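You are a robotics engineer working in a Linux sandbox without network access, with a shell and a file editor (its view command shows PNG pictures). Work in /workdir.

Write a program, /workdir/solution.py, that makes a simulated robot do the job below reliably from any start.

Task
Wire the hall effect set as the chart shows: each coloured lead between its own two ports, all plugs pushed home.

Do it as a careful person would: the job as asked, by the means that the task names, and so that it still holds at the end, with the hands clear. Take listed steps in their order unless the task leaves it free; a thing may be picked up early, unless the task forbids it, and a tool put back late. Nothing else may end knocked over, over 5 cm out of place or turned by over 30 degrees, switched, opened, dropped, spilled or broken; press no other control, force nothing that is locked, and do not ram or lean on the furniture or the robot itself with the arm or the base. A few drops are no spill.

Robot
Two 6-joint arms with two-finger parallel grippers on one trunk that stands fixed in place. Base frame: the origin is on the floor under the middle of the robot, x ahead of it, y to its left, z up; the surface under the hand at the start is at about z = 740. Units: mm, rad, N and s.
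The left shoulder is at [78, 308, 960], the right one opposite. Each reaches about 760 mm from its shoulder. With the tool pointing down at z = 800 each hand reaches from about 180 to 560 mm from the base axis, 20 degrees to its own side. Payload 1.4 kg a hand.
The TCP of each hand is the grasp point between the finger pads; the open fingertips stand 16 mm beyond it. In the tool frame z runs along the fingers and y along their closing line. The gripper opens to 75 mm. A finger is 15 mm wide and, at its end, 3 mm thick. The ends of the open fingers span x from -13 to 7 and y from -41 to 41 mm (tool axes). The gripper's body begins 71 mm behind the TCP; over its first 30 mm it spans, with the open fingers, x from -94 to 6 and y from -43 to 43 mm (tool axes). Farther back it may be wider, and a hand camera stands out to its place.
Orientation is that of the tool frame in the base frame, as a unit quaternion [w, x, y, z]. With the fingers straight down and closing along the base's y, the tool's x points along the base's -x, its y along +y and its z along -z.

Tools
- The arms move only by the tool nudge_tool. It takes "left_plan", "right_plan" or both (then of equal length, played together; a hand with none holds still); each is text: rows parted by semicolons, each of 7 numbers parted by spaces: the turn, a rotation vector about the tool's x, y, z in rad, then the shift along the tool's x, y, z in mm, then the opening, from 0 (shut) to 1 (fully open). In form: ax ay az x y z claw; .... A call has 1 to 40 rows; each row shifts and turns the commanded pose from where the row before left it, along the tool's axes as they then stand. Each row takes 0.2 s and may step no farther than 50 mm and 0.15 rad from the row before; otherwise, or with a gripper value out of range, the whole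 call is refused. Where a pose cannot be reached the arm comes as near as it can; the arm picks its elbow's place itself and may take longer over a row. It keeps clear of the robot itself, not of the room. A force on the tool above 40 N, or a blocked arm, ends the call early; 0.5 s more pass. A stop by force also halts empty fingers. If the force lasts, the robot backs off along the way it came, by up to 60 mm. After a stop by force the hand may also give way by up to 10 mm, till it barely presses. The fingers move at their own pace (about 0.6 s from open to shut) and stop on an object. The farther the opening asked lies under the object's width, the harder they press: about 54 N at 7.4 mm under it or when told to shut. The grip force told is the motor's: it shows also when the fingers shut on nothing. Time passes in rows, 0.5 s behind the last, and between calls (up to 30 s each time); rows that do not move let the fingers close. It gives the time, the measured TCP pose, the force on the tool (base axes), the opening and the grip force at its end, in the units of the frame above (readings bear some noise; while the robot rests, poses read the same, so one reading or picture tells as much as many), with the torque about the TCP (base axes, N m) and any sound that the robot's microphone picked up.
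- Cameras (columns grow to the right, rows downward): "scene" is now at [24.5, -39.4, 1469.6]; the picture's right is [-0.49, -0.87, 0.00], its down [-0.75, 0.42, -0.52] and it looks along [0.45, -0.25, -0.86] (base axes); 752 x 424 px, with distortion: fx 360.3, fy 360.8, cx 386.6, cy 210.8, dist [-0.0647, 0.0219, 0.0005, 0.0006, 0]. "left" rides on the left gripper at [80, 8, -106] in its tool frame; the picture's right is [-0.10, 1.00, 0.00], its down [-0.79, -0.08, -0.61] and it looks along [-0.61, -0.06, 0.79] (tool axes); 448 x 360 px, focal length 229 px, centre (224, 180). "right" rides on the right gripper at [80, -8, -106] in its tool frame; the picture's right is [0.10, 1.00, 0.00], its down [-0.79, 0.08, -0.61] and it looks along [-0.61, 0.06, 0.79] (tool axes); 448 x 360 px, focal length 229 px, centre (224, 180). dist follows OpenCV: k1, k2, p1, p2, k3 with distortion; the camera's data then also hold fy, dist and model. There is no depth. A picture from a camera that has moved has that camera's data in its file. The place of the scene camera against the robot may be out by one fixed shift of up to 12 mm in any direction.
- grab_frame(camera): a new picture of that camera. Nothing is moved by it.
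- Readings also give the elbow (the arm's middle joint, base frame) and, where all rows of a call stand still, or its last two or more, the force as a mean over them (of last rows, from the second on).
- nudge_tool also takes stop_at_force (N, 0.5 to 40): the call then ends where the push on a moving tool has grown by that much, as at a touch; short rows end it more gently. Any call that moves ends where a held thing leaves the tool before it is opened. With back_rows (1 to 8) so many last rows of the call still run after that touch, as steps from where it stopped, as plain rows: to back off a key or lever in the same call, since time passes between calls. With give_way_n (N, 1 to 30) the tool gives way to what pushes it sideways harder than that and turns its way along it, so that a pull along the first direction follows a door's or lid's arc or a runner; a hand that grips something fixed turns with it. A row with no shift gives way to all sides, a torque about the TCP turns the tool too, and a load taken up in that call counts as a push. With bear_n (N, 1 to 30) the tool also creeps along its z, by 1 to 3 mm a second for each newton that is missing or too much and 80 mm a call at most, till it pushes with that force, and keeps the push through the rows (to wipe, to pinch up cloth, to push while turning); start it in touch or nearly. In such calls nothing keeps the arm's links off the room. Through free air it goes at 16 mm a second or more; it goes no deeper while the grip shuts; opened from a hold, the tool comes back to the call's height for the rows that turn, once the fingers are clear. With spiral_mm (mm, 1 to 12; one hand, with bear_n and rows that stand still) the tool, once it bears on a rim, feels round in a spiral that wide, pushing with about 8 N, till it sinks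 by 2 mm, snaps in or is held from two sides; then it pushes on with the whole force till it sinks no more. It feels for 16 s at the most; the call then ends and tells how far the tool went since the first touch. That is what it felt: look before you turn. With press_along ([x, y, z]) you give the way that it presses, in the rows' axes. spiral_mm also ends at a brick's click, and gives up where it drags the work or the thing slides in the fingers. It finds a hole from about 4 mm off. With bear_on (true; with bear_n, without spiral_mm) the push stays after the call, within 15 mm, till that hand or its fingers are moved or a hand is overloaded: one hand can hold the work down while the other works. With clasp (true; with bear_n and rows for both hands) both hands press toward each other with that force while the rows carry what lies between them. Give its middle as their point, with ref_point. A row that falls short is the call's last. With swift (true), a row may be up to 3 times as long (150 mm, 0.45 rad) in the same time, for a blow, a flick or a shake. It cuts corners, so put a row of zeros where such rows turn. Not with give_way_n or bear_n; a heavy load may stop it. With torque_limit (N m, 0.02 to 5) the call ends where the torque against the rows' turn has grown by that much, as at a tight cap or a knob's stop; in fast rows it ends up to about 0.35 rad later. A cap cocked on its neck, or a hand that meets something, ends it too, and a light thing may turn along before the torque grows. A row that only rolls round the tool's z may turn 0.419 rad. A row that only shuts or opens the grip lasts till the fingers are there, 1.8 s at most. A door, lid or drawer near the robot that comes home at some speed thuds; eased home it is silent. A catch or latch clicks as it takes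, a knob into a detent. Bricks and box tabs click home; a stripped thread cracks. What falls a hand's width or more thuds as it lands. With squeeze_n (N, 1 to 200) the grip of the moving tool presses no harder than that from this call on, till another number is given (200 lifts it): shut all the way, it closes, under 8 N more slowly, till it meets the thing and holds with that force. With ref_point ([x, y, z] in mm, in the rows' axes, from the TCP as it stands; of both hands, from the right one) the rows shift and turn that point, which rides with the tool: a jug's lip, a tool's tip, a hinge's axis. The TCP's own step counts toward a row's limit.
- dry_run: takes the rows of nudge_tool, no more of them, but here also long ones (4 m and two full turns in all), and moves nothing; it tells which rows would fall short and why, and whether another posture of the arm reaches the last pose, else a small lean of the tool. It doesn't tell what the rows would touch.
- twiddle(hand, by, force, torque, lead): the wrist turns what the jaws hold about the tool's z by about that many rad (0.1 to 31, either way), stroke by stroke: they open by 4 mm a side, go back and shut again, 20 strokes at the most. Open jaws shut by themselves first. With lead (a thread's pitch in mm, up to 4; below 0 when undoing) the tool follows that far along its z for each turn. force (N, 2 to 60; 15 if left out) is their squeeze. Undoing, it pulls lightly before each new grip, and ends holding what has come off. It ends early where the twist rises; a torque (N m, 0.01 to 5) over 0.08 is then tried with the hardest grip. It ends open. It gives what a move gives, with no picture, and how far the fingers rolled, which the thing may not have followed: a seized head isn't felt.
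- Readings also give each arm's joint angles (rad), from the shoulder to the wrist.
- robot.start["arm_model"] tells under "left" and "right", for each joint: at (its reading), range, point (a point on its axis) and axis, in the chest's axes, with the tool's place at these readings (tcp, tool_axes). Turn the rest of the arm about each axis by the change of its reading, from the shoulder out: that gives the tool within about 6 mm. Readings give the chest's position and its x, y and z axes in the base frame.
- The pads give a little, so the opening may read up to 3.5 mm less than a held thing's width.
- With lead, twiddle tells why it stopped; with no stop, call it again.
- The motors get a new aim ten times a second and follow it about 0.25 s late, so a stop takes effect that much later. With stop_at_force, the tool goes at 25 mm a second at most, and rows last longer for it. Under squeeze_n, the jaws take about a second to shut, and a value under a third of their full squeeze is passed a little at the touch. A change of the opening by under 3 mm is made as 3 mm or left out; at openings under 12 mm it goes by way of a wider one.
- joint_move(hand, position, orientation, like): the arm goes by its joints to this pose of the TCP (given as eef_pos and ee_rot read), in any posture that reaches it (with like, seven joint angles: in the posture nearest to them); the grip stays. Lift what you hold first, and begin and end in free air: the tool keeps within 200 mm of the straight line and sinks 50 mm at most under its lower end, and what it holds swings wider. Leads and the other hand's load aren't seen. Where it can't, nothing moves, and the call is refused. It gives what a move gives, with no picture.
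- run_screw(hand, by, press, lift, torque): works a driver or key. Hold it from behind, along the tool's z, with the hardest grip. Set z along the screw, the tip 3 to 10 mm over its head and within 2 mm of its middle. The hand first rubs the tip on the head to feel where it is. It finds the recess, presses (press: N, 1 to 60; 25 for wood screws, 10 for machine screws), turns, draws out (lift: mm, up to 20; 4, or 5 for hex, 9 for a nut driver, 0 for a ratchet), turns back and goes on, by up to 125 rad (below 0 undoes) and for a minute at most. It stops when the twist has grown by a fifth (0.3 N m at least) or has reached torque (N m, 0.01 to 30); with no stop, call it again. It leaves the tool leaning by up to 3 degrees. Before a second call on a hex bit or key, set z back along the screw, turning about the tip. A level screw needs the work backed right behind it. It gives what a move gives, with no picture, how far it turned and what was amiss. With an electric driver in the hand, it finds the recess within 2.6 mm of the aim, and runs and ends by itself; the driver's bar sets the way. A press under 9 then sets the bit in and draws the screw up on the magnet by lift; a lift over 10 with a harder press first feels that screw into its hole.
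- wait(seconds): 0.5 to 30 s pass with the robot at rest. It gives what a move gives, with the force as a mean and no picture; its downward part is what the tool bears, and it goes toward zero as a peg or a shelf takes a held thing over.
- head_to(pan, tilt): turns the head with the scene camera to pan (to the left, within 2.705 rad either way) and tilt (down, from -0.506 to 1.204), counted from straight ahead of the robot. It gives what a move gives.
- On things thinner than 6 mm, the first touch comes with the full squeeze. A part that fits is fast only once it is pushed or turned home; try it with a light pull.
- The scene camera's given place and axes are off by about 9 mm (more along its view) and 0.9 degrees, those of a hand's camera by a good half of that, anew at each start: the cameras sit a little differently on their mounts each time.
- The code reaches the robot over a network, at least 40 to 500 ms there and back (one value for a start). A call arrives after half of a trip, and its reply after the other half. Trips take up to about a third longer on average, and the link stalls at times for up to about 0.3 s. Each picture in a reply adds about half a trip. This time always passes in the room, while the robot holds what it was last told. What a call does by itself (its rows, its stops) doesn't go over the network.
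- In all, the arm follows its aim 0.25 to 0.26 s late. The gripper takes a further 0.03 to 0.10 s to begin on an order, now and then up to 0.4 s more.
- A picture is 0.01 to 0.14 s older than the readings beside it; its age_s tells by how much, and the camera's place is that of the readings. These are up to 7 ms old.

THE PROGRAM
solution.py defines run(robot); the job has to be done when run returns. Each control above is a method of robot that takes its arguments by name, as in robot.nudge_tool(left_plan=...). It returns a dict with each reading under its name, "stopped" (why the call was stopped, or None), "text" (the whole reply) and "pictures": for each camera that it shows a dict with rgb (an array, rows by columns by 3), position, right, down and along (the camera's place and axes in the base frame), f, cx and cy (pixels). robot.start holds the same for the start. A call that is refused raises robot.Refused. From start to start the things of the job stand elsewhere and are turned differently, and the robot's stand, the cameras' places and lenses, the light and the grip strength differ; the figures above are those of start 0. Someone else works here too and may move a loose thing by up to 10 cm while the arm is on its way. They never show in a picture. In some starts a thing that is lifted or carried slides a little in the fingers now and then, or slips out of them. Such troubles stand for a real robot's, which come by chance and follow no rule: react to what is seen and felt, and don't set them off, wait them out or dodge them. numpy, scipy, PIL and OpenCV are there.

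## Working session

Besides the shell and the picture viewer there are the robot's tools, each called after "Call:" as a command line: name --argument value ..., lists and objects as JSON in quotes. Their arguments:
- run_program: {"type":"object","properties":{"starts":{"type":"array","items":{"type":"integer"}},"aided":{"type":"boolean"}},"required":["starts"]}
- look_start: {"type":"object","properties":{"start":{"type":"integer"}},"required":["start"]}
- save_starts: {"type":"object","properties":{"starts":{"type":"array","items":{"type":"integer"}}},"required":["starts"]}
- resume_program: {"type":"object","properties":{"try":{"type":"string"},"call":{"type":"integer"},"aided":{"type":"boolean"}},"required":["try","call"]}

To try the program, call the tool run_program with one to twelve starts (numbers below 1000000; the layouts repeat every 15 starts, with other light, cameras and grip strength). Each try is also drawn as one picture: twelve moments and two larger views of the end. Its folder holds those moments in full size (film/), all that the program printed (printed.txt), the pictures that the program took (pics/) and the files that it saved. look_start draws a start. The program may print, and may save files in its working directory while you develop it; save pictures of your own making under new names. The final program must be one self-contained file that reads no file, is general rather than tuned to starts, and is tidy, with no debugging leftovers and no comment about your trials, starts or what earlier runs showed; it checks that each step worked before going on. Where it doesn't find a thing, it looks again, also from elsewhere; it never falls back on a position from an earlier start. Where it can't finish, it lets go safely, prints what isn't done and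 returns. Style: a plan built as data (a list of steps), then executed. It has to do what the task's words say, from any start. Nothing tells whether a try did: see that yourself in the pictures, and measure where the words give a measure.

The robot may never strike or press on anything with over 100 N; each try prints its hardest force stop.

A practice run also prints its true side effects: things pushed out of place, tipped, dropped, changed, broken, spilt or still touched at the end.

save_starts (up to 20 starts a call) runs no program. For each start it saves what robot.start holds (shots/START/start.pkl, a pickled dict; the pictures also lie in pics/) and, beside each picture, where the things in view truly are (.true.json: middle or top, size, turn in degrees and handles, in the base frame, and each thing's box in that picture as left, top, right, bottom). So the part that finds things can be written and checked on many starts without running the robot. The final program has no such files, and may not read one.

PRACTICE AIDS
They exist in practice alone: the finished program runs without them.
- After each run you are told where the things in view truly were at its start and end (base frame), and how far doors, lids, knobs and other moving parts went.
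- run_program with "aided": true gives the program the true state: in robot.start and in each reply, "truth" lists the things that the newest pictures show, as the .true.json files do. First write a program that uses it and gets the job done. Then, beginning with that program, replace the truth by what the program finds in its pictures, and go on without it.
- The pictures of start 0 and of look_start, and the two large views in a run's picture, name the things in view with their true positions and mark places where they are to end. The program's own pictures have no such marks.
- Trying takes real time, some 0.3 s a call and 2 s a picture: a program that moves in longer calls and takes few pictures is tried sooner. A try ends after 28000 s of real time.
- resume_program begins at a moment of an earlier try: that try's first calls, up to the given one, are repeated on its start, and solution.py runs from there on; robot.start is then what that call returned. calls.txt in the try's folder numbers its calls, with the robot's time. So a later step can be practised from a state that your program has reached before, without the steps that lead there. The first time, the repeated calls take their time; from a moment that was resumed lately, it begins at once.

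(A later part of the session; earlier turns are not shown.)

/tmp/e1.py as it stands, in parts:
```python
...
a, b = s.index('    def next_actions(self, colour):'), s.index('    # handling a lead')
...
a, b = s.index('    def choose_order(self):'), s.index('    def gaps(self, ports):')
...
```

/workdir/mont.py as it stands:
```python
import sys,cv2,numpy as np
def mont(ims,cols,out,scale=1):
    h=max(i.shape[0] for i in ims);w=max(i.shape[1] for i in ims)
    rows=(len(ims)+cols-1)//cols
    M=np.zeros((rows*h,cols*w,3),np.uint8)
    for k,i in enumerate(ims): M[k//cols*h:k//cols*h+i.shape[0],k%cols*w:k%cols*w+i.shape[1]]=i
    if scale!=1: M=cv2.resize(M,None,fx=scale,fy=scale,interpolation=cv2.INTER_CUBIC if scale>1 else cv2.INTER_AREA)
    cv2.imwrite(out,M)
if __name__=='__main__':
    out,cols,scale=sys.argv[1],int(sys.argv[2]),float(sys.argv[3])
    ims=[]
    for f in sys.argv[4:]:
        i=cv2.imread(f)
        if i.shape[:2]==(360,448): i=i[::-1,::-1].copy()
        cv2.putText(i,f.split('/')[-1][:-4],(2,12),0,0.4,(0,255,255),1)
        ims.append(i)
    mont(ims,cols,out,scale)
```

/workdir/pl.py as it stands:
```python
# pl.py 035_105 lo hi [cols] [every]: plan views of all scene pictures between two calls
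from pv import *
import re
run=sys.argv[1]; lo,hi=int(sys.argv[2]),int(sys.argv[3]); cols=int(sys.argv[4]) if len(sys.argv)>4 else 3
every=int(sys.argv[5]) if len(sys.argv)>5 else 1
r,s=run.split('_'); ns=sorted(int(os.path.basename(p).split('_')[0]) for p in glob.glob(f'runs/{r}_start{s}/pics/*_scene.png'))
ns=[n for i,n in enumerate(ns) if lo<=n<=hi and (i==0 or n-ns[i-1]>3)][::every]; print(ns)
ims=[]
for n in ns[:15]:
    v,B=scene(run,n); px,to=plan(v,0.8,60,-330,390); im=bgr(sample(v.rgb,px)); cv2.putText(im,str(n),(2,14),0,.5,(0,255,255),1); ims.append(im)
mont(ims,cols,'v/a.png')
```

View /workdir/v/a.png

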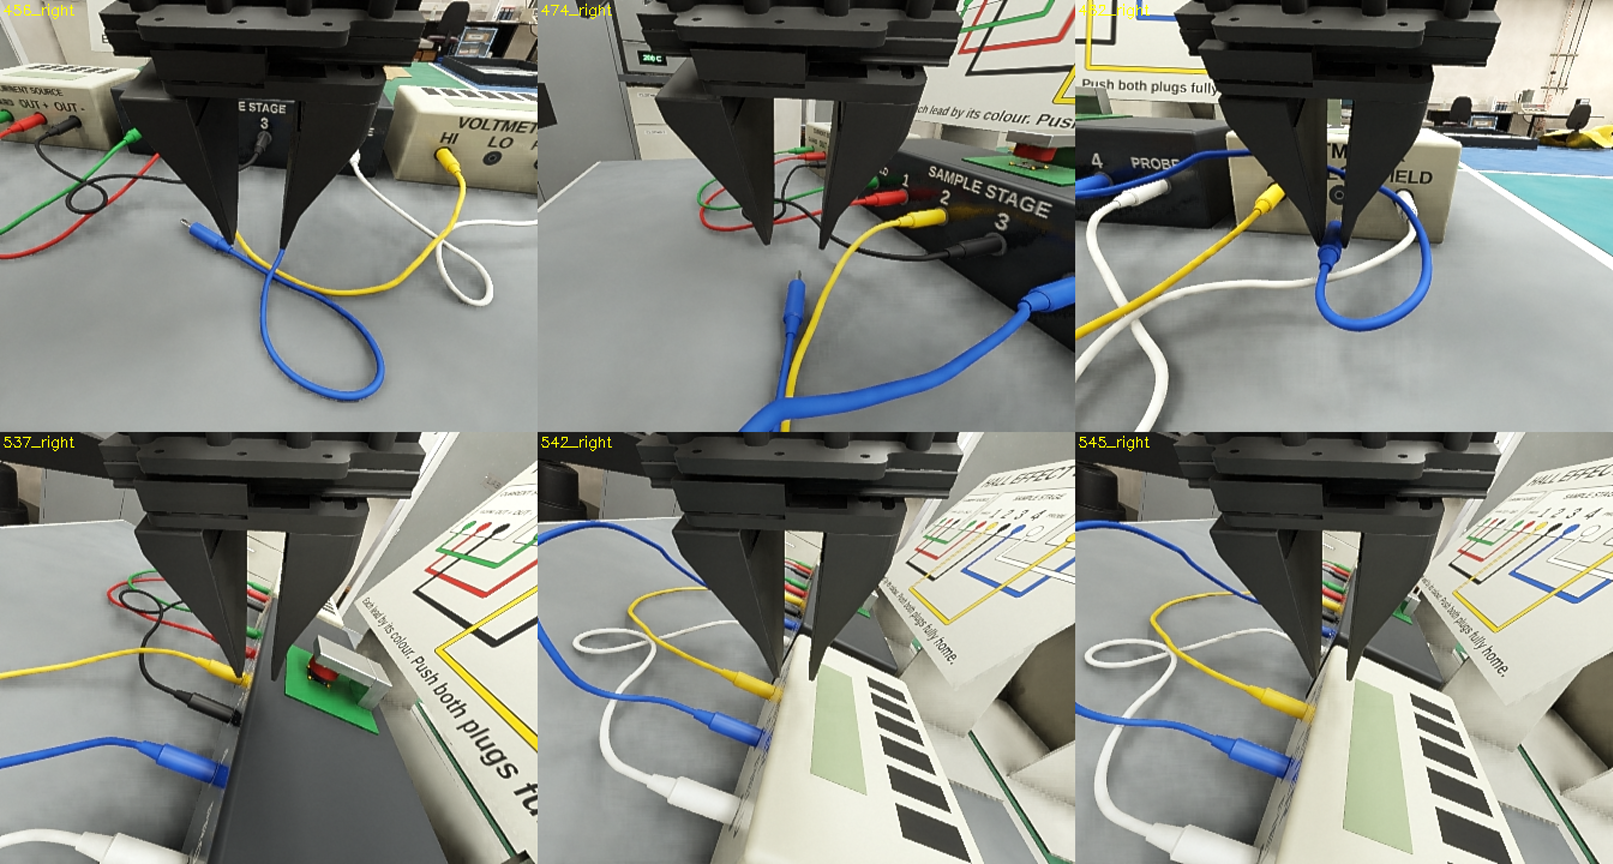

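Call:
run_program --starts '[136,137,138,139,140,141,142,143,144,145,146,147]'

```text
start 136: the program ran to its end; ended at 802 s after 484 calls; force stops 1, the hardest at 40 N; side effects: none; picture: runs/040_start136/film.png
truly, at the start (base frame, mm): blue lead middle [303.0, 270.0, 743.0]; blue plug middle [404.0, 339.0, 745.0], turned -76.0 degrees; blue plug middle [424.0, 256.0, 745.0], turned -76.0 degrees; red lead middle [293.0, 134.0, 743.0]; red plug middle [390.0, 207.0, 745.0], turned -74.0 degrees; red plug middle [414.0, 125.0, 745.0], turned -74.0 degrees; white lead middle [299.0, 14.0, 743.0]; white plug middle [415.0, 51.0, 745.0], turned -93.0 degrees; white plug middle [412.0, -34.0, 745.0], turned -93.0 degrees; black lead middle [253.0, -126.0, 743.0]; black plug middle [370.0, -88.0, 745.0], turned -92.0 degrees; black plug middle [366.0, -173.0, 745.0], turned -92.0 degrees; yellow lead middle [321.0, -278.0, 743.0]; yellow plug middle [438.0, -242.0, 745.0], turned -93.0 degrees; yellow plug middle [433.0, -327.0, 745.0], turned -93.0 degrees; green lead middle [328.0, -394.0, 743.0]
truly, at the end (base frame, mm): blue lead middle [446.0, -232.0, 764.0]; blue plug middle [493.0, -128.0, 776.0], turned -90.0 degrees; blue plug middle [493.0, -305.0, 776.0], turned -90.0 degrees; red lead middle [387.0, 97.0, 756.0]; red plug middle [493.0, 185.0, 776.0], turned -90.0 degrees; red plug middle [493.0, 7.0, 776.0], turned -90.0 degrees; white lead middle [386.0, -260.0, 757.0]; white plug middle [493.0, -172.0, 776.0], turned -90.0 degrees; white plug middle [493.0, -350.0, 776.0], turned -90.0 degrees; black lead middle [424.0, 28.0, 771.0]; black plug middle [493.0, 140.0, 776.0], turned -90.0 degrees; black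 plug middle [493.0, -83.0, 776.0], turned -90.0 degrees; yellow lead middle [394.0, -149.0, 757.0]; yellow plug middle [493.0, -38.0, 776.0], turned -90.0 degrees; yellow plug middle [493.0, -260.0, 776.0], turned -90.0 degrees; green lead middle [386.0, 140.0, 758.0]

start 137: the program ran to its end; ended at 754 s after 459 calls; force stops 0; side effects: none; picture: runs/040_start137/film.png
truly, at the start (base frame, mm): blue lead middle [269.0, 215.0, 742.0]; blue plug middle [370.0, 283.0, 745.0], turned -77.0 degrees; blue plug middle [390.0, 200.0, 745.0], turned -77.0 degrees; red lead middle [337.0, 72.0, 743.0]; red plug middle [436.0, 144.0, 745.0], turned -72.0 degrees; red plug middle [459.0, 64.0, 745.0], turned -79.0 degrees; white lead middle [366.0, 59.0, 743.0]; white plug middle [481.0, 103.0, 745.0], turned -90.0 degrees; white plug middle [480.0, 17.0, 745.0], turned -85.0 degrees; black lead middle [385.0, -69.0, 743.0]; black plug middle [494.0, -15.0, 745.0], turned -84.0 degrees; black plug middle [503.0, -99.0, 745.0], turned -84.0 degrees; yellow lead middle [309.0, -154.0, 743.0]; yellow plug middle [431.0, -154.0, 745.0], turned -110.0 degrees; yellow plug middle [402.0, -233.0, 745.0], turned -110.0 degrees; green lead middle [321.0, -292.0, 743.0]
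truly, at the end (base frame, mm): blue lead middle [481.0, -181.0, 765.0]; blue plug middle [543.0, -78.0, 776.0], turned -90.0 degrees; blue plug middle [543.0, -255.0, 776.0], turned -90.0 degrees; red lead middle [437.0, 147.0, 757.0]; red plug middle [543.0, 235.0, 776.0], turned -90.0 degrees; red plug middle [543.0, 57.0, 776.0], turned -90.0 degrees; white lead middle [442.0, -205.0, 771.0]; white plug middle [543.0, -123.0, 776.0], turned -93.0 degrees; white plug middle [543.0, -300.0, 776.0], turned 90.0 degrees; black lead middle [444.0, 82.0, 760.0]; black plug middle [543.0, 190.0, 776.0], turned -90.0 degrees; black plug middle [543.0, -33.0, 776.0], turned -90.0 degrees; yellow lead middle [444.0, -94.0, 757.0]; yellow plug middle [543.0, 12.0, 776.0], turned -90.0 degrees; yellow plug middle [543.0, -210.0, 776.0], turned -90.0 degrees; green lead middle [464.0, 211.0, 775.0]

start 138: the program ran to its end; ended at 1029 s after 554 calls; force stops 0; side effects: none; picture: runs/040_start138/film.png
truly, at the start (base frame, mm): blue lead middle [238.0, 185.0, 741.0]; blue plug middle [329.0, 267.0, 745.0], turned -68.0 degrees; blue plug middle [360.0, 189.0, 745.0], turned -68.0 degrees; red lead middle [347.0, 86.0, 743.0]; red plug middle [460.0, 133.0, 745.0], turned -88.0 degrees; red plug middle [463.0, 48.0, 745.0], turned -88.0 degrees; white lead middle [318.0, -42.0, 743.0]; white plug middle [436.0, 4.0, 745.0], turned -85.0 degrees; white plug middle [428.0, -80.0, 745.0], turned -87.0 degrees; black lead middle [357.0, -64.0, 743.0]; black plug middle [478.0, -45.0, 745.0], turned -102.0 degrees; black plug middle [459.0, -129.0, 745.0], turned -98.0 degrees; yellow lead middle [329.0, -241.0, 743.0]; yellow plug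 middle [440.0, -190.0, 745.0], turned -86.0 degrees; yellow plug middle [447.0, -275.0, 745.0], turned -86.0 degrees; green lead middle [337.0, -288.0, 743.0]
truly, at the end (base frame, mm): blue lead middle [436.0, -165.0, 758.0]; blue plug middle [543.0, -78.0, 776.0], turned -90.0 degrees; blue plug middle [543.0, -255.0, 776.0], turned -90.0 degrees; red lead middle [436.0, 145.0, 758.0]; red plug middle [543.0, 235.0, 776.0], turned -90.0 degrees; red plug middle [543.0, 57.0, 776.0], turned -90.0 degrees; white lead middle [436.0, -212.0, 757.0]; white plug middle [543.0, -123.0, 776.0], turned -90.0 degrees; white plug middle [543.0, -300.0, 776.0], turned -90.0 degrees; black lead middle [443.0, 78.0, 758.0]; black plug middle [543.0, 190.0, 776.0], turned -90.0 degrees; black plug middle [543.0, -33.0, 776.0], turned -90.0 degrees; yellow lead middle [443.0, -99.0, 757.0]; yellow plug middle [543.0, 12.0, 776.0], turned -90.0 degrees; yellow plug middle [543.0, -210.0, 776.0], turned -90.0 degrees; green lead middle [441.0, 192.0, 758.0]
green lead: the green plug at -133, 38, turned -23 lies too close to another cord
green lead: the green plug at -133, 38, turned -22 lies too close to another cord
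green lead: the green plug at -144, 273, turned 72 lies too close to another cord
green lead: the green plug at -144, 273, turned 71 lies too close to another cord
green lead: the green plug at -138, 316, turned 24 lies too close to another cord
green lead: the green plug at -138, 316, turned 25 lies too close to another cord

start 139: the program ran to its end; ended at 844 s after 547 calls; force stops 0; side effects: none; picture: runs/040_start139/film.png
truly, at the start (base frame, mm): blue lead middle [286.0, 178.0, 743.0]; blue plug middle [386.0, 239.0, 745.0], turned -79.0 degrees; blue plug middle [413.0, 157.0, 745.0], turned -83.0 degrees; red lead middle [288.0, 158.0, 743.0]; red plug middle [407.0, 188.0, 745.0], turned -96.0 degrees; red plug middle [397.0, 104.0, 745.0], turned -97.0 degrees; white lead middle [302.0, -41.0, 743.0]; white plug middle [379.0, 54.0, 745.0], turned -59.0 degrees; white plug middle [422.0, -20.0, 745.0], turned -59.0 degrees; black lead middle [303.0, -154.0, 743.0]; black plug middle [411.0, -97.0, 745.0], turned -83.0 degrees; black plug middle [422.0, -182.0, 745.0], turned -84.0 degrees; yellow lead middle [254.0, -212.0, 744.0]; yellow plug middle [376.0, -225.0, 745.0], turned -115.0 degrees; yellow plug middle [338.0, -301.0, 745.0], turned -117.0 degrees; green lead middle [310.0, -406.0, 743.0]
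truly, at the end (base frame, mm): blue lead middle [405.0, -194.0, 758.0]; blue plug middle [493.0, -128.0, 776.0], turned -90.0 degrees; blue plug middle [493.0, -305.0, 776.0], turned -90.0 degrees; red lead middle [386.0, 98.0, 757.0]; red plug middle [493.0, 185.0, 776.0], turned -90.0 degrees; red plug middle [493.0, 8.0, 776.0], turned -90.0 degrees; white lead middle [403.0, -257.0, 762.0]; white plug middle [493.0, -350.0, 776.0], turned -90.0 degrees; white plug middle [493.0, -172.0, 776.0], turned -90.0 degrees; black lead middle [393.0, 29.0, 756.0]; black plug middle [493.0, 140.0, 776.0], turned -90.0 degrees; black plug middle [493.0, -83.0, 776.0], turned -90.0 degrees; yellow lead middle [396.0, -139.0, 758.0]; yellow plug middle [493.0, -38.0, 776.0], turned -90.0 degrees; yellow plug middle [493.0, -260.0, 776.0], turned -90.0 degrees; green lead middle [396.0, 141.0, 772.0]
blue lead: the blue plug at -145, 119, turned 63 lies too close to another cord
blue lead: the blue plug at -145, 119, turned 65 lies too close to another cord
blue lead: no part of it is seen within reach
blue lead: no part of it is seen within reach
blue lead: no part of it is seen within reach
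blue lead: the hand is held back by 39 mm

start 140: the program ran to its end; ended at 956 s after 595 calls; force stops 4, the hardest at 40 N; side effects: none; picture: runs/040_start140/film.png
truly, at the start (base frame, mm): blue lead middle [289.0, 232.0, 743.0]; blue plug middle [400.0, 283.0, 745.0], turned -86.0 degrees; blue plug middle [406.0, 198.0, 745.0], turned -86.0 degrees; red lead middle [384.0, 87.0, 743.0]; red plug middle [494.0, 139.0, 745.0], turned -85.0 degrees; red plug middle [501.0, 54.0, 745.0], turned -85.0 degrees; white lead middle [329.0, -9.0, 743.0]; white plug middle [447.0, 21.0, 745.0], turned -96.0 degrees; white plug middle [438.0, -63.0, 745.0], turned -96.0 degrees; black lead middle [368.0, -184.0, 743.0]; black plug middle [487.0, -153.0, 745.0], turned -96.0 degrees; black plug middle [478.0, -239.0, 745.0], turned -96.0 degrees; yellow lead middle [283.0, -214.0, 743.0]; yellow plug middle [404.0, -196.0, 745.0], turned -102.0 degrees; yellow plug middle [386.0, -279.0, 745.0], turned -102.0 degrees; green lead middle [331.0, -481.0, 743.0]
truly, at the end (base frame, mm): blue lead middle [471.0, -290.0, 772.0]; blue plug middle [543.0, -178.0, 776.0], turned -90.0 degrees; blue plug middle [543.0, -355.0, 776.0], turned 87.0 degrees; red lead middle [437.0, 46.0, 756.0]; red plug middle [543.0, 135.0, 776.0], turned -90.0 degrees; red plug middle [543.0, -43.0, 776.0], turned -90.0 degrees; white lead middle [439.0, -320.0, 759.0]; white plug middle [543.0, -400.0, 776.0], turned 90.0 degrees; white plug middle [543.0, -223.0, 776.0], turned -90.0 degrees; black lead middle [466.0, -18.0, 766.0]; black plug middle [543.0, -132.0, 776.0], turned -90.0 degrees; black plug middle [543.0, 90.0, 776.0], turned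 -89.0 degrees; yellow lead middle [443.0, -199.0, 758.0]; yellow plug middle [543.0, -88.0, 776.0], turned -90.0 degrees; yellow plug middle [543.0, -310.0, 776.0], turned -90.0 degrees; green lead middle [436.0, 90.0, 758.0]
green lead: the plug stands in port SHIELD short of home
blue lead: the plug did not go into port 4 as it was held
blue lead: the blue plug at -147, -22, turned 69 lies too close to another cord
blue lead: the cord has left the fingers

start 141: the program ran to its end; ended at 1172 s after 601 calls; force stops 4, the hardest at 40 N; side effects: none; picture: runs/040_start141/film.png
truly, at the start (base frame, mm): blue lead middle [305.0, 314.0, 741.0]; blue plug middle [425.0, 287.0, 745.0], turned -124.0 degrees; blue plug middle [379.0, 218.0, 745.0], turned -120.0 degrees; red lead middle [329.0, 182.0, 743.0]; red plug middle [451.0, 176.0, 745.0], turned -112.0 degrees; red plug middle [417.0, 98.0, 745.0], turned -113.0 degrees; white lead middle [322.0, 11.0, 743.0]; white plug middle [441.0, 38.0, 745.0], turned -97.0 degrees; white plug middle [430.0, -46.0, 745.0], turned -97.0 degrees; black lead middle [316.0, -164.0, 743.0]; black plug middle [432.0, -124.0, 745.0], turned -91.0 degrees; black plug middle [430.0, -209.0, 745.0], turned -91.0 degrees; yellow lead middle [273.0, -330.0, 743.0]; yellow plug middle [390.0, -293.0, 745.0], turned -93.0 degrees; yellow plug middle [386.0, -378.0, 745.0], turned -93.0 degrees; green lead middle [363.0, -535.0, 743.0]
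truly, at the end (base frame, mm): blue lead middle [407.0, -273.0, 763.0]; blue plug middle [493.0, -355.0, 776.0], turned -90.0 degrees; blue plug middle [493.0, -178.0, 776.0], turned -90.0 degrees; red lead middle [387.0, 48.0, 756.0]; red plug middle [493.0, 135.0, 776.0], turned -90.0 degrees; red plug middle [493.0, -43.0, 776.0], turned -90.0 degrees; white lead middle [386.0, -312.0, 758.0]; white plug middle [493.0, -223.0, 776.0], turned -90.0 degrees; white plug middle [493.0, -400.0, 776.0], turned -90.0 degrees; black lead middle [393.0, -24.0, 758.0]; black plug middle [493.0, 90.0, 776.0], turned -89.0 degrees; black plug middle [493.0, -132.0, 776.0], turned -90.0 degrees; yellow lead middle [395.0, -193.0, 759.0]; yellow plug middle [493.0, -310.0, 776.0], turned -90.0 degrees; yellow plug middle [493.0, -88.0, 776.0], turned 90.0 degrees; green lead middle [425.0, 113.0, 775.0]
green lead: the green plug at -152, 199, turned 61 lies too close to another cord
green lead: the green plug at -187, 136, turned -101 lies too close to another cord
green lead: the green plug at -187, 141, turned -102 lies too close to another cord
green lead: the hand is held back by 23 mm
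green lead: the green plug at -151, 143, turned -91 lies too close to another cord
green lead: left arm: stopped in row 19 (left hand): the force on the tool passed its limit at 40 N (the readings are from after the stop); the commanded pose is now the measured one
green lead: left arm cannot reach [-207.  283.   32.]

start 142: the program ran to its end; ended at 887 s after 465 calls; force stops 0; side effects: none; picture: runs/040_start142/film.png
truly, at the start (base frame, mm): blue lead middle [279.0, 204.0, 742.0]; blue plug middle [399.0, 251.0, 745.0], turned -81.0 degrees; blue plug middle [388.0, 168.0, 745.0], turned -89.0 degrees; red lead middle [281.0, 96.0, 743.0]; red plug middle [398.0, 115.0, 745.0], turned -101.0 degrees; red plug middle [389.0, 35.0, 745.0], turned -101.0 degrees; white lead middle [327.0, -113.0, 743.0]; white plug middle [400.0, -14.0, 745.0], turned -58.0 degrees; white plug middle [446.0, -88.0, 745.0], turned -57.0 degrees; black lead middle [316.0, -195.0, 743.0]; black plug middle [430.0, -159.0, 745.0], turned -94.0 degrees; black plug middle [430.0, -235.0, 745.0], turned -90.0 degrees; yellow lead middle [387.0, -378.0, 743.0]; yellow plug middle [461.0, -281.0, 745.0], turned -58.0 degrees; yellow plug middle [507.0, -353.0, 745.0], turned -58.0 degrees; green lead middle [382.0, -553.0, 743.0]
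truly, at the end (base frame, mm): blue lead middle [438.0, -257.0, 766.0]; blue plug middle [543.0, -355.0, 776.0], turned -90.0 degrees; blue plug middle [543.0, -178.0, 776.0], turned 90.0 degrees; red lead middle [437.0, 50.0, 757.0]; red plug middle [543.0, 135.0, 776.0], turned -90.0 degrees; red plug middle [543.0, -43.0, 776.0], turned -90.0 degrees; white lead middle [436.0, -309.0, 757.0]; white plug middle [543.0, -223.0, 776.0], turned -90.0 degrees; white plug middle [543.0, -400.0, 776.0], turned -90.0 degrees; black lead middle [443.0, -20.0, 759.0]; black plug middle [543.0, -133.0, 776.0], turned 90.0 degrees; black plug middle [543.0, 90.0, 776.0], turned 90.0 degrees; yellow lead middle [443.0, -201.0, 758.0]; yellow plug middle [543.0, -88.0, 776.0], turned -90.0 degrees; yellow plug middle [543.0, -310.0, 776.0], turned -90.0 degrees; green lead middle [440.0, 96.0, 769.0]
blue lead: the plug did not go into port 4 as it was held
green lead: the green plug at -139, 211, turned 35 lies too close to another cord

start 143: the program ran to its end; ended at 895 s after 502 calls; force stops 0; side effects: none; picture: runs/040_start143/film.png
truly, at the start (base frame, mm): blue lead middle [336.0, 244.0, 744.0]; blue plug middle [427.0, 331.0, 745.0], turned -65.0 degrees; blue plug middle [455.0, 248.0, 746.0], turned -64.0 degrees; red lead middle [386.0, 180.0, 743.0]; red plug middle [508.0, 211.0, 745.0], turned -94.0 degrees; red plug middle [492.0, 128.0, 745.0], turned -95.0 degrees; white lead middle [354.0, 108.0, 743.0]; white plug middle [471.0, 74.0, 745.0], turned -125.0 degrees; white plug middle [422.0, 6.0, 745.0], turned -126.0 degrees; black lead middle [379.0, -113.0, 743.0]; black plug middle [492.0, -65.0, 745.0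], turned -87.0 degrees; black plug middle [496.0, -150.0, 745.0], turned -87.0 degrees; yellow lead middle [261.0, -199.0, 743.0]; yellow plug middle [372.0, -146.0, 746.0], turned -86.0 degrees; yellow plug middle [378.0, -235.0, 745.0], turned -86.0 degrees; green lead middle [319.0, -302.0, 743.0]
truly, at the end (base frame, mm): blue lead middle [437.0, -216.0, 758.0]; blue plug middle [543.0, -128.0, 776.0], turned -90.0 degrees; blue plug middle [543.0, -305.0, 776.0], turned -91.0 degrees; red lead middle [437.0, 98.0, 754.0]; red plug middle [543.0, 185.0, 776.0], turned -90.0 degrees; red plug middle [543.0, 7.0, 776.0], turned -90.0 degrees; white lead middle [458.0, -250.0, 761.0]; white plug middle [543.0, -350.0, 776.0], turned -90.0 degrees; white plug middle [543.0, -173.0, 776.0], turned -90.0 degrees; black lead middle [467.0, 30.0, 764.0]; black plug middle [543.0, -83.0, 776.0], turned -90.0 degrees; black plug middle [543.0, 140.0, 776.0], turned -89.0 degrees; yellow lead middle [443.0, -148.0, 758.0]; yellow plug middle [543.0, -38.0, 776.0], turned -90.0 degrees; yellow plug middle [543.0, -260.0, 776.0], turned -90.0 degrees; green lead middle [500.0, 166.0, 763.0]
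yellow lead: the yellow plug at -66, -86, turned -33 is not there
green lead: the green plug at -132, 60, turned -58 lies too close to another cord
blue lead: the blue plug at -100, -36, turned 73 lies too close to another cord
blue lead: the blue plug at -100, -36, turned 74 lies too close to another cord
blue lead: the plug stands in port LO short of home

start 144: the program ran to its end; ended at 867 s after 484 calls; force stops 2, the hardest at 40 N; side effects: none; picture: runs/040_start144/film.png
truly, at the start (base frame, mm): blue lead middle [322.0, 158.0, 743.0]; blue plug middle [443.0, 170.0, 745.0], turned -105.0 degrees; blue plug middle [422.0, 88.0, 745.0], turned -105.0 degrees; red lead middle [327.0, 26.0, 743.0]; red plug middle [445.0, 35.0, 745.0], turned -106.0 degrees; red plug middle [427.0, -51.0, 745.0], turned -108.0 degrees; white lead middle [374.0, -60.0, 743.0]; white plug middle [483.0, -8.0, 745.0], turned -90.0 degrees; white plug middle [492.0, -93.0, 745.0], turned -86.0 degrees; black lead middle [307.0, -151.0, 743.0]; black plug middle [428.0, -139.0, 745.0], turned -105.0 degrees; black plug middle [406.0, -222.0, 745.0], turned -105.0 degrees; yellow lead middle [259.0, -248.0, 743.0]; yellow plug middle [362.0, -181.0, 746.0], turned -77.0 degrees; yellow plug middle [380.0, -264.0, 745.0], turned -77.0 degrees; green lead middle [308.0, -372.0, 743.0]
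truly, at the end (base frame, mm): blue lead middle [438.0, -274.0, 761.0]; blue plug middle [543.0, -355.0, 776.0], turned 90.0 degrees; blue plug middle [543.0, -178.0, 776.0], turned -90.0 degrees; red lead middle [436.0, 45.0, 757.0]; red plug middle [543.0, 135.0, 776.0], turned -90.0 degrees; red plug middle [543.0, -43.0, 776.0], turned -90.0 degrees; white lead middle [437.0, -318.0, 763.0]; white plug middle [543.0, -400.0, 776.0], turned 90.0 degrees; white plug middle [543.0, -223.0, 775.0], turned -90.0 degrees; black lead middle [442.0, -20.0, 760.0]; black plug middle [543.0, 90.0, 776.0], turned -90.0 degrees; black plug middle [543.0, -133.0, 776.0], turned -90.0 degrees; yellow lead middle [441.0, -199.0, 769.0]; yellow plug middle [543.0, -88.0, 776.0], turned -90.0 degrees; yellow plug middle [543.0, -310.0, 776.0], turned -90.0 degrees; green lead middle [436.0, 92.0, 758.0]
yellow lead: the plug stands in port 2 short of home

start 145: the program ran to its end; ended at 1088 s after 521 calls; force stops 4, the hardest at 40 N; side effects: none; picture: runs/040_start145/film.png
truly, at the start (base frame, mm): blue lead middle [351.0, 282.0, 743.0]; blue plug middle [472.0, 290.0, 745.0], turned -106.0 degrees; blue plug middle [448.0, 209.0, 745.0], turned -106.0 degrees; red lead middle [325.0, 125.0, 743.0]; red plug middle [438.0, 172.0, 745.0], turned -88.0 degrees; red plug middle [441.0, 87.0, 745.0], turned -88.0 degrees; white lead middle [250.0, -80.0, 743.0]; white plug middle [372.0, -83.0, 745.0], turned -113.0 degrees; white plug middle [340.0, -163.0, 745.0], turned -112.0 degrees; black lead middle [332.0, -53.0, 743.0]; black plug middle [447.0, -12.0, 745.0], turned -91.0 degrees; black plug middle [445.0, -97.0, 745.0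], turned -90.0 degrees; yellow lead middle [276.0, -269.0, 743.0]; yellow plug middle [396.0, -292.0, 745.0], turned -121.0 degrees; yellow plug middle [351.0, -364.0, 745.0], turned -121.0 degrees; green lead middle [319.0, -498.0, 743.0]
truly, at the end (base frame, mm): blue lead middle [407.0, -275.0, 763.0]; blue plug middle [493.0, -355.0, 776.0], turned -90.0 degrees; blue plug middle [493.0, -178.0, 776.0], turned -90.0 degrees; red lead middle [387.0, 47.0, 757.0]; red plug middle [493.0, 135.0, 776.0], turned -90.0 degrees; red plug middle [493.0, -43.0, 776.0], turned -90.0 degrees; white lead middle [390.0, -318.0, 768.0]; white plug middle [493.0, -400.0, 776.0], turned 90.0 degrees; white plug middle [493.0, -223.0, 776.0], turned -90.0 degrees; black lead middle [393.0, -21.0, 757.0]; black plug middle [493.0, 90.0, 776.0], turned -90.0 degrees; black plug middle [493.0, -133.0, 776.0], turned -90.0 degrees; yellow lead middle [393.0, -198.0, 756.0]; yellow plug middle [493.0, -88.0, 776.0], turned -90.0 degrees; yellow plug middle [493.0, -310.0, 776.0], turned -90.0 degrees; green lead middle [407.0, 99.0, 763.0]
white lead: right arm: stopped in row 2 (right hand): the force on the tool passed its limit at 40 N (the readings are from after the stop); the commanded pose is now the measured one
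red lead: the red plug at -134, 101, turned -33 lies too close to another cord
red lead: the red plug at -133, 101, turned -33 lies too close to another cord
red lead: the red plug at -121, 173, turned -13 lies too close to another cord
red lead: the plug stands in port 1 short of home

start 146: the program ran to its end; ended at 1056 s after 625 calls; force stops 1, the hardest at 40 N; side effects: none; picture: runs/040_start146/film.png
truly, at the start (base frame, mm): blue lead middle [261.0, 218.0, 742.0]; blue plug middle [379.0, 248.0, 745.0], turned -96.0 degrees; blue plug middle [370.0, 164.0, 745.0], turned -96.0 degrees; red lead middle [378.0, 43.0, 743.0]; red plug middle [500.0, 43.0, 745.0], turned -110.0 degrees; red plug middle [470.0, -37.0, 745.0], turned -110.0 degrees; white lead middle [387.0, -146.0, 743.0]; white plug middle [494.0, -87.0, 745.0], turned -81.0 degrees; white plug middle [507.0, -171.0, 745.0], turned -81.0 degrees; black lead middle [311.0, -117.0, 744.0]; black plug middle [431.0, -140.0, 746.0], turned -122.0 degrees; black plug middle [387.0, -213.0, 746.0], turned -121.0 degrees; yellow lead middle [369.0, -258.0, 745.0]; yellow plug middle [486.0, -233.0, 745.0], turned -98.0 degrees; yellow plug middle [475.0, -317.0, 745.0], turned -98.0 degrees; green lead middle [252.0, -354.0, 742.0]
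truly, at the end (base frame, mm): blue lead middle [437.0, -261.0, 761.0]; blue plug middle [543.0, -355.0, 776.0], turned -90.0 degrees; blue plug middle [543.0, -177.0, 776.0], turned 90.0 degrees; red lead middle [436.0, 45.0, 757.0]; red plug middle [543.0, 135.0, 776.0], turned -90.0 degrees; red plug middle [543.0, -43.0, 776.0], turned -90.0 degrees; white lead middle [436.0, -311.0, 759.0]; white plug middle [543.0, -222.0, 776.0], turned -91.0 degrees; white plug middle [543.0, -400.0, 776.0], turned -90.0 degrees; black lead middle [455.0, -18.0, 768.0]; black plug middle [543.0, -132.0, 776.0], turned -90.0 degrees; black plug middle [543.0, 90.0, 776.0], turned -89.0 degrees; yellow lead middle [444.0, -200.0, 758.0]; yellow plug middle [543.0, -88.0, 776.0], turned -90.0 degrees; yellow plug middle [543.0, -310.0, 776.0], turned -90.0 degrees; green lead middle [482.0, 123.0, 781.0]
green lead: the hand is held back by 17 mm
green lead: the fingers found no plug in port GUARD
green lead: the hand is held back by 18 mm
green lead: the fingers found no plug in port GUARD
green lead: the green plug at -149, 223, turned 51 lies too close to another cord
blue lead: the plug did not go into port 4 as it was held

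start 147: the program ran to its end; ended at 1062 s after 535 calls; force stops 1, the hardest at 40 N; side effects: none; picture: runs/040_start147/film.png
truly, at the start (base frame, mm): blue lead middle [327.0, 316.0, 743.0]; blue plug middle [442.0, 357.0, 745.0], turned -91.0 degrees; blue plug middle [441.0, 272.0, 745.0], turned -91.0 degrees; red lead middle [332.0, 159.0, 743.0]; red plug middle [427.0, 236.0, 745.0], turned -71.0 degrees; red plug middle [454.0, 156.0, 745.0], turned -71.0 degrees; white lead middle [300.0, -59.0, 743.0]; white plug middle [401.0, 10.0, 745.0], turned -76.0 degrees; white plug middle [422.0, -73.0, 745.0], turned -76.0 degrees; black lead middle [379.0, -73.0, 743.0]; black plug middle [492.0, -30.0, 745.0], turned -88.0 degrees; black plug middle [495.0, -114.0, 745.0], turned -91.0 degrees; yellow lead middle [329.0, -188.0, 743.0]; yellow plug middle [450.0, -179.0, 745.0], turned -106.0 degrees; yellow plug middle [427.0, -261.0, 745.0], turned -106.0 degrees; green lead middle [254.0, -276.0, 742.0]
truly, at the end (base frame, mm): blue lead middle [460.0, -171.0, 762.0]; blue plug middle [543.0, -255.0, 776.0], turned -90.0 degrees; blue plug middle [543.0, -78.0, 776.0], turned -90.0 degrees; red lead middle [436.0, 147.0, 757.0]; red plug middle [543.0, 235.0, 776.0], turned -90.0 degrees; red plug middle [543.0, 57.0, 776.0], turned -90.0 degrees; white lead middle [436.0, -215.0, 756.0]; white plug middle [543.0, -123.0, 776.0], turned -90.0 degrees; white plug middle [543.0, -300.0, 776.0], turned -90.0 degrees; black lead middle [443.0, 77.0, 757.0]; black plug middle [543.0, 190.0, 776.0], turned -90.0 degrees; black plug middle [542.0, -33.0, 776.0], turned -90.0 degrees; yellow lead middle [444.0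, -102.0, 756.0]; yellow plug middle [543.0, 12.0, 776.0], turned -90.0 degrees; yellow plug middle [543.0, -210.0, 776.0], turned -90.0 degrees; green lead middle [436.0, 190.0, 765.0]
black lead: the plug stands in port 3 short of home
```

```bash
cd /workdir; python3 green.py 040; cp v/a.png v/g.png; python3 pl.py 040_139 230 400 3 && cp v/a.png v/b.png
```

```text
[235, 240, 245, 261, 279, 338, 372, 397]
```

View /workdir/v/g.png

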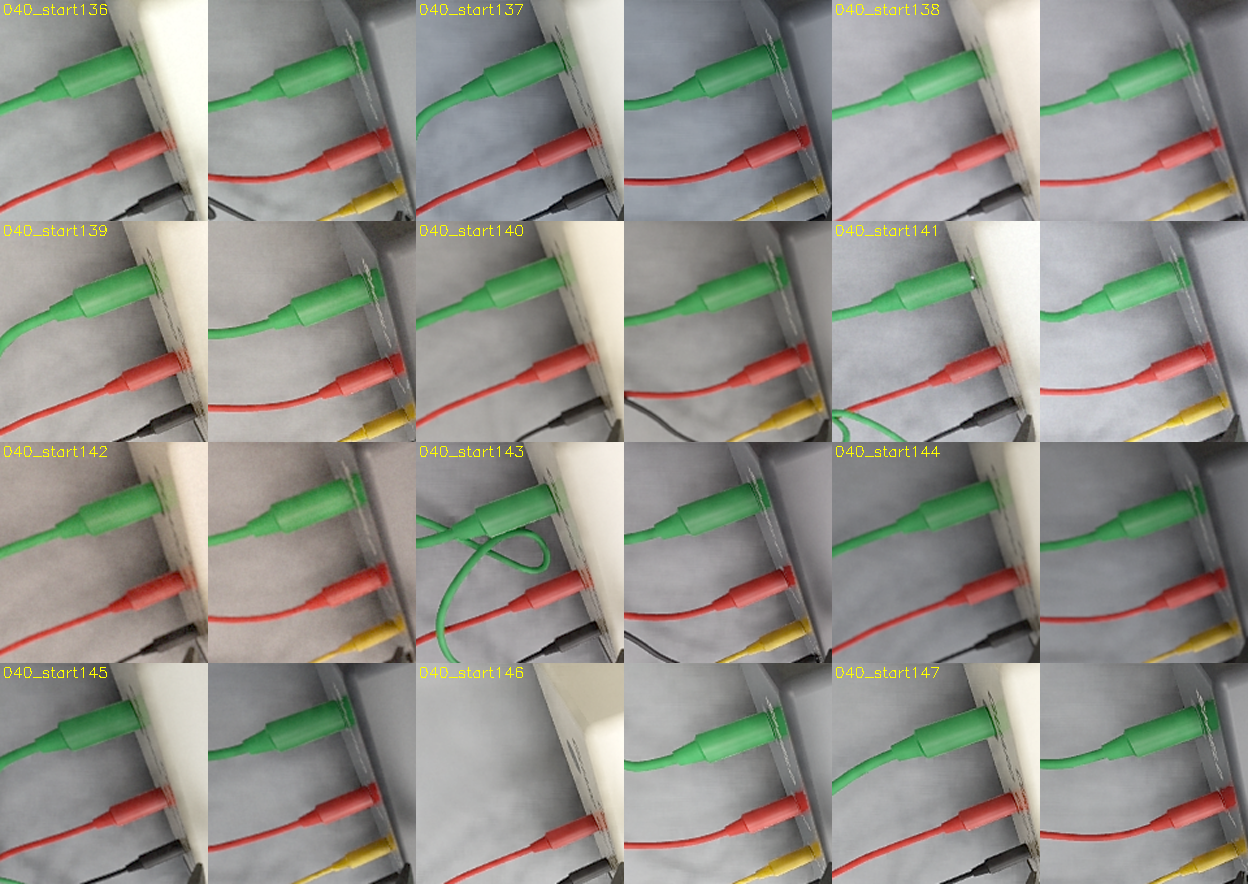

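View /workdir/v/b.png

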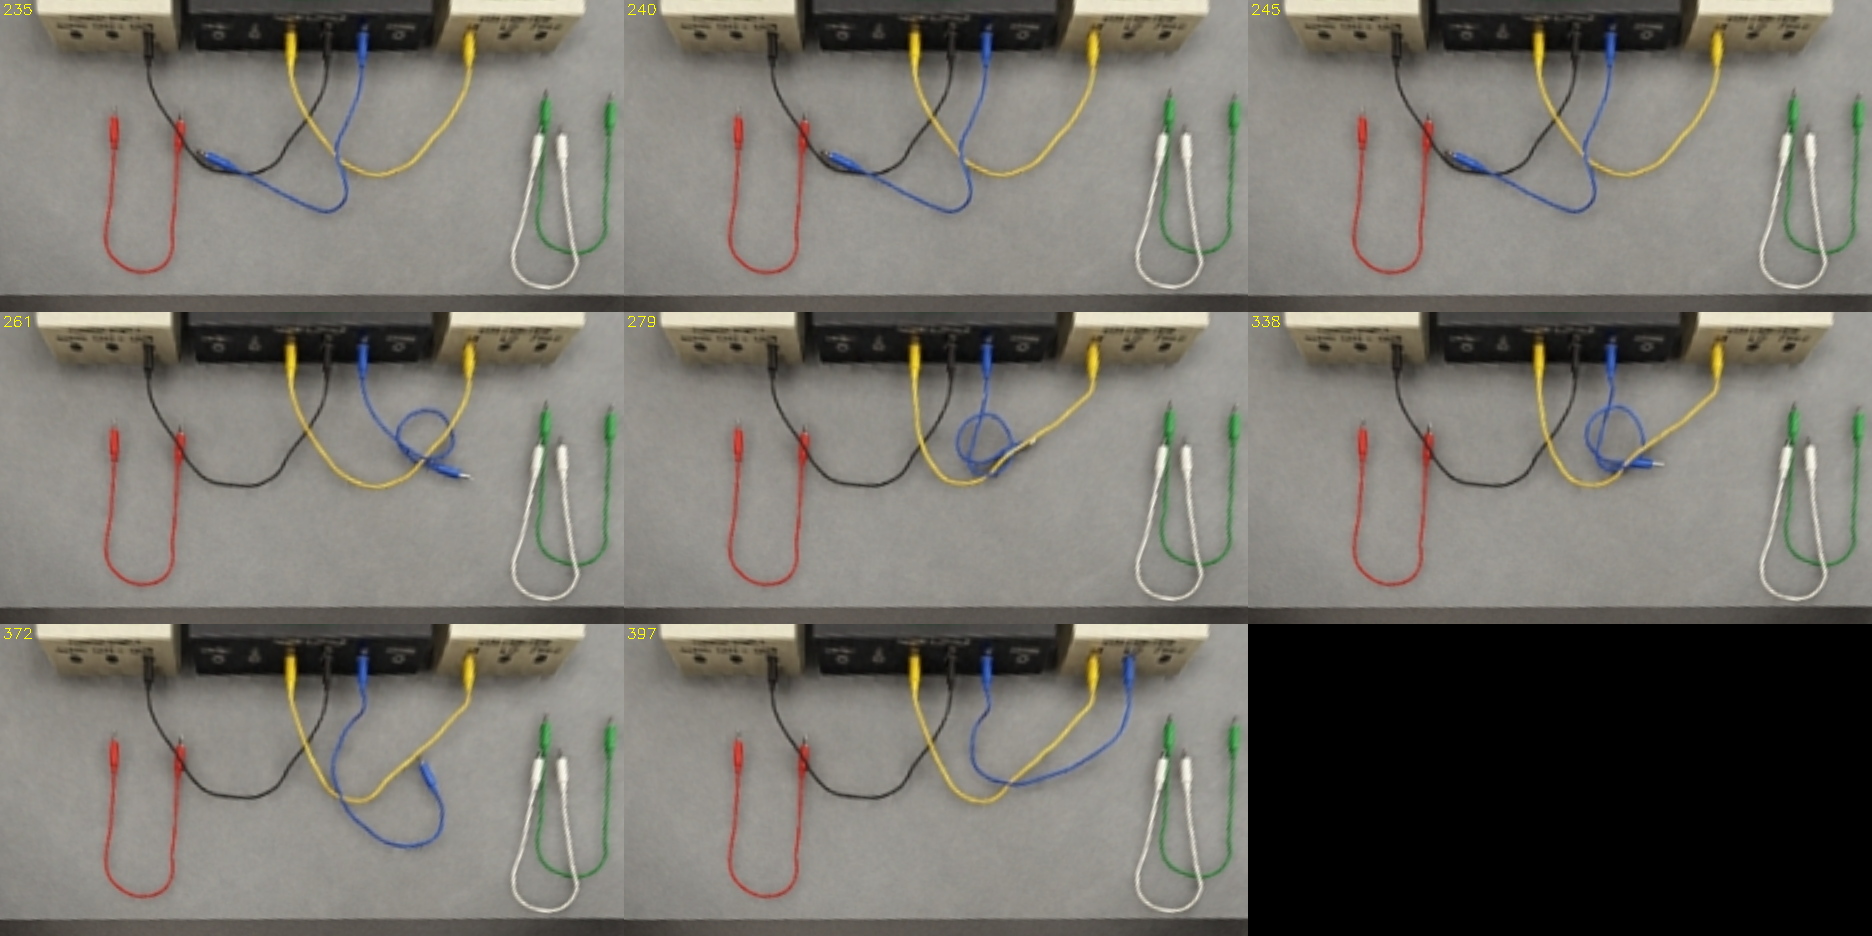

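```bash
cd /workdir && for s in 141 146; do P=runs/040_start$s/pics; L=$(ls $P | grep left.png | sort -n | tail -9); echo $s $L; done; P=runs/040_start141/pics; Q=runs/040_start146/pics; python3 - <<'EOF'
import glob,cv2,numpy as np,json
from mont import mont
ims=[]
for s in (141,146):
    L=sorted(glob.glob(f'runs/040_start{s}/pics/*_left.png'),key=lambda p:int(p.split('/')[-1].split('_')[0]))[-8:]
    for p in L:
        im=cv2.imread(p); im=(255*(im/255.)**.6).astype(np.uint8)
        t=cv2.resize(im[0:200,30:250],None,fx=1.9,fy=1.9,interpolation=cv2.INTER_CUBIC); cv2.putText(t,f'{s} '+p.split('/')[-1],(2,14),0,.5,(0,0,255),1); ims.append(t)
mont(ims,4,'v/a.png')
EOF
```

```text
141 542_left.png 550_left.png 557_left.png 564_left.png 590_left.png 623_left.png 626_left.png 630_left.png 633_left.png
146 473_left.png 481_left.png 490_left.png 500_left.png 571_left.png 648_left.png 651_left.png 655_left.png 658_left.png
```

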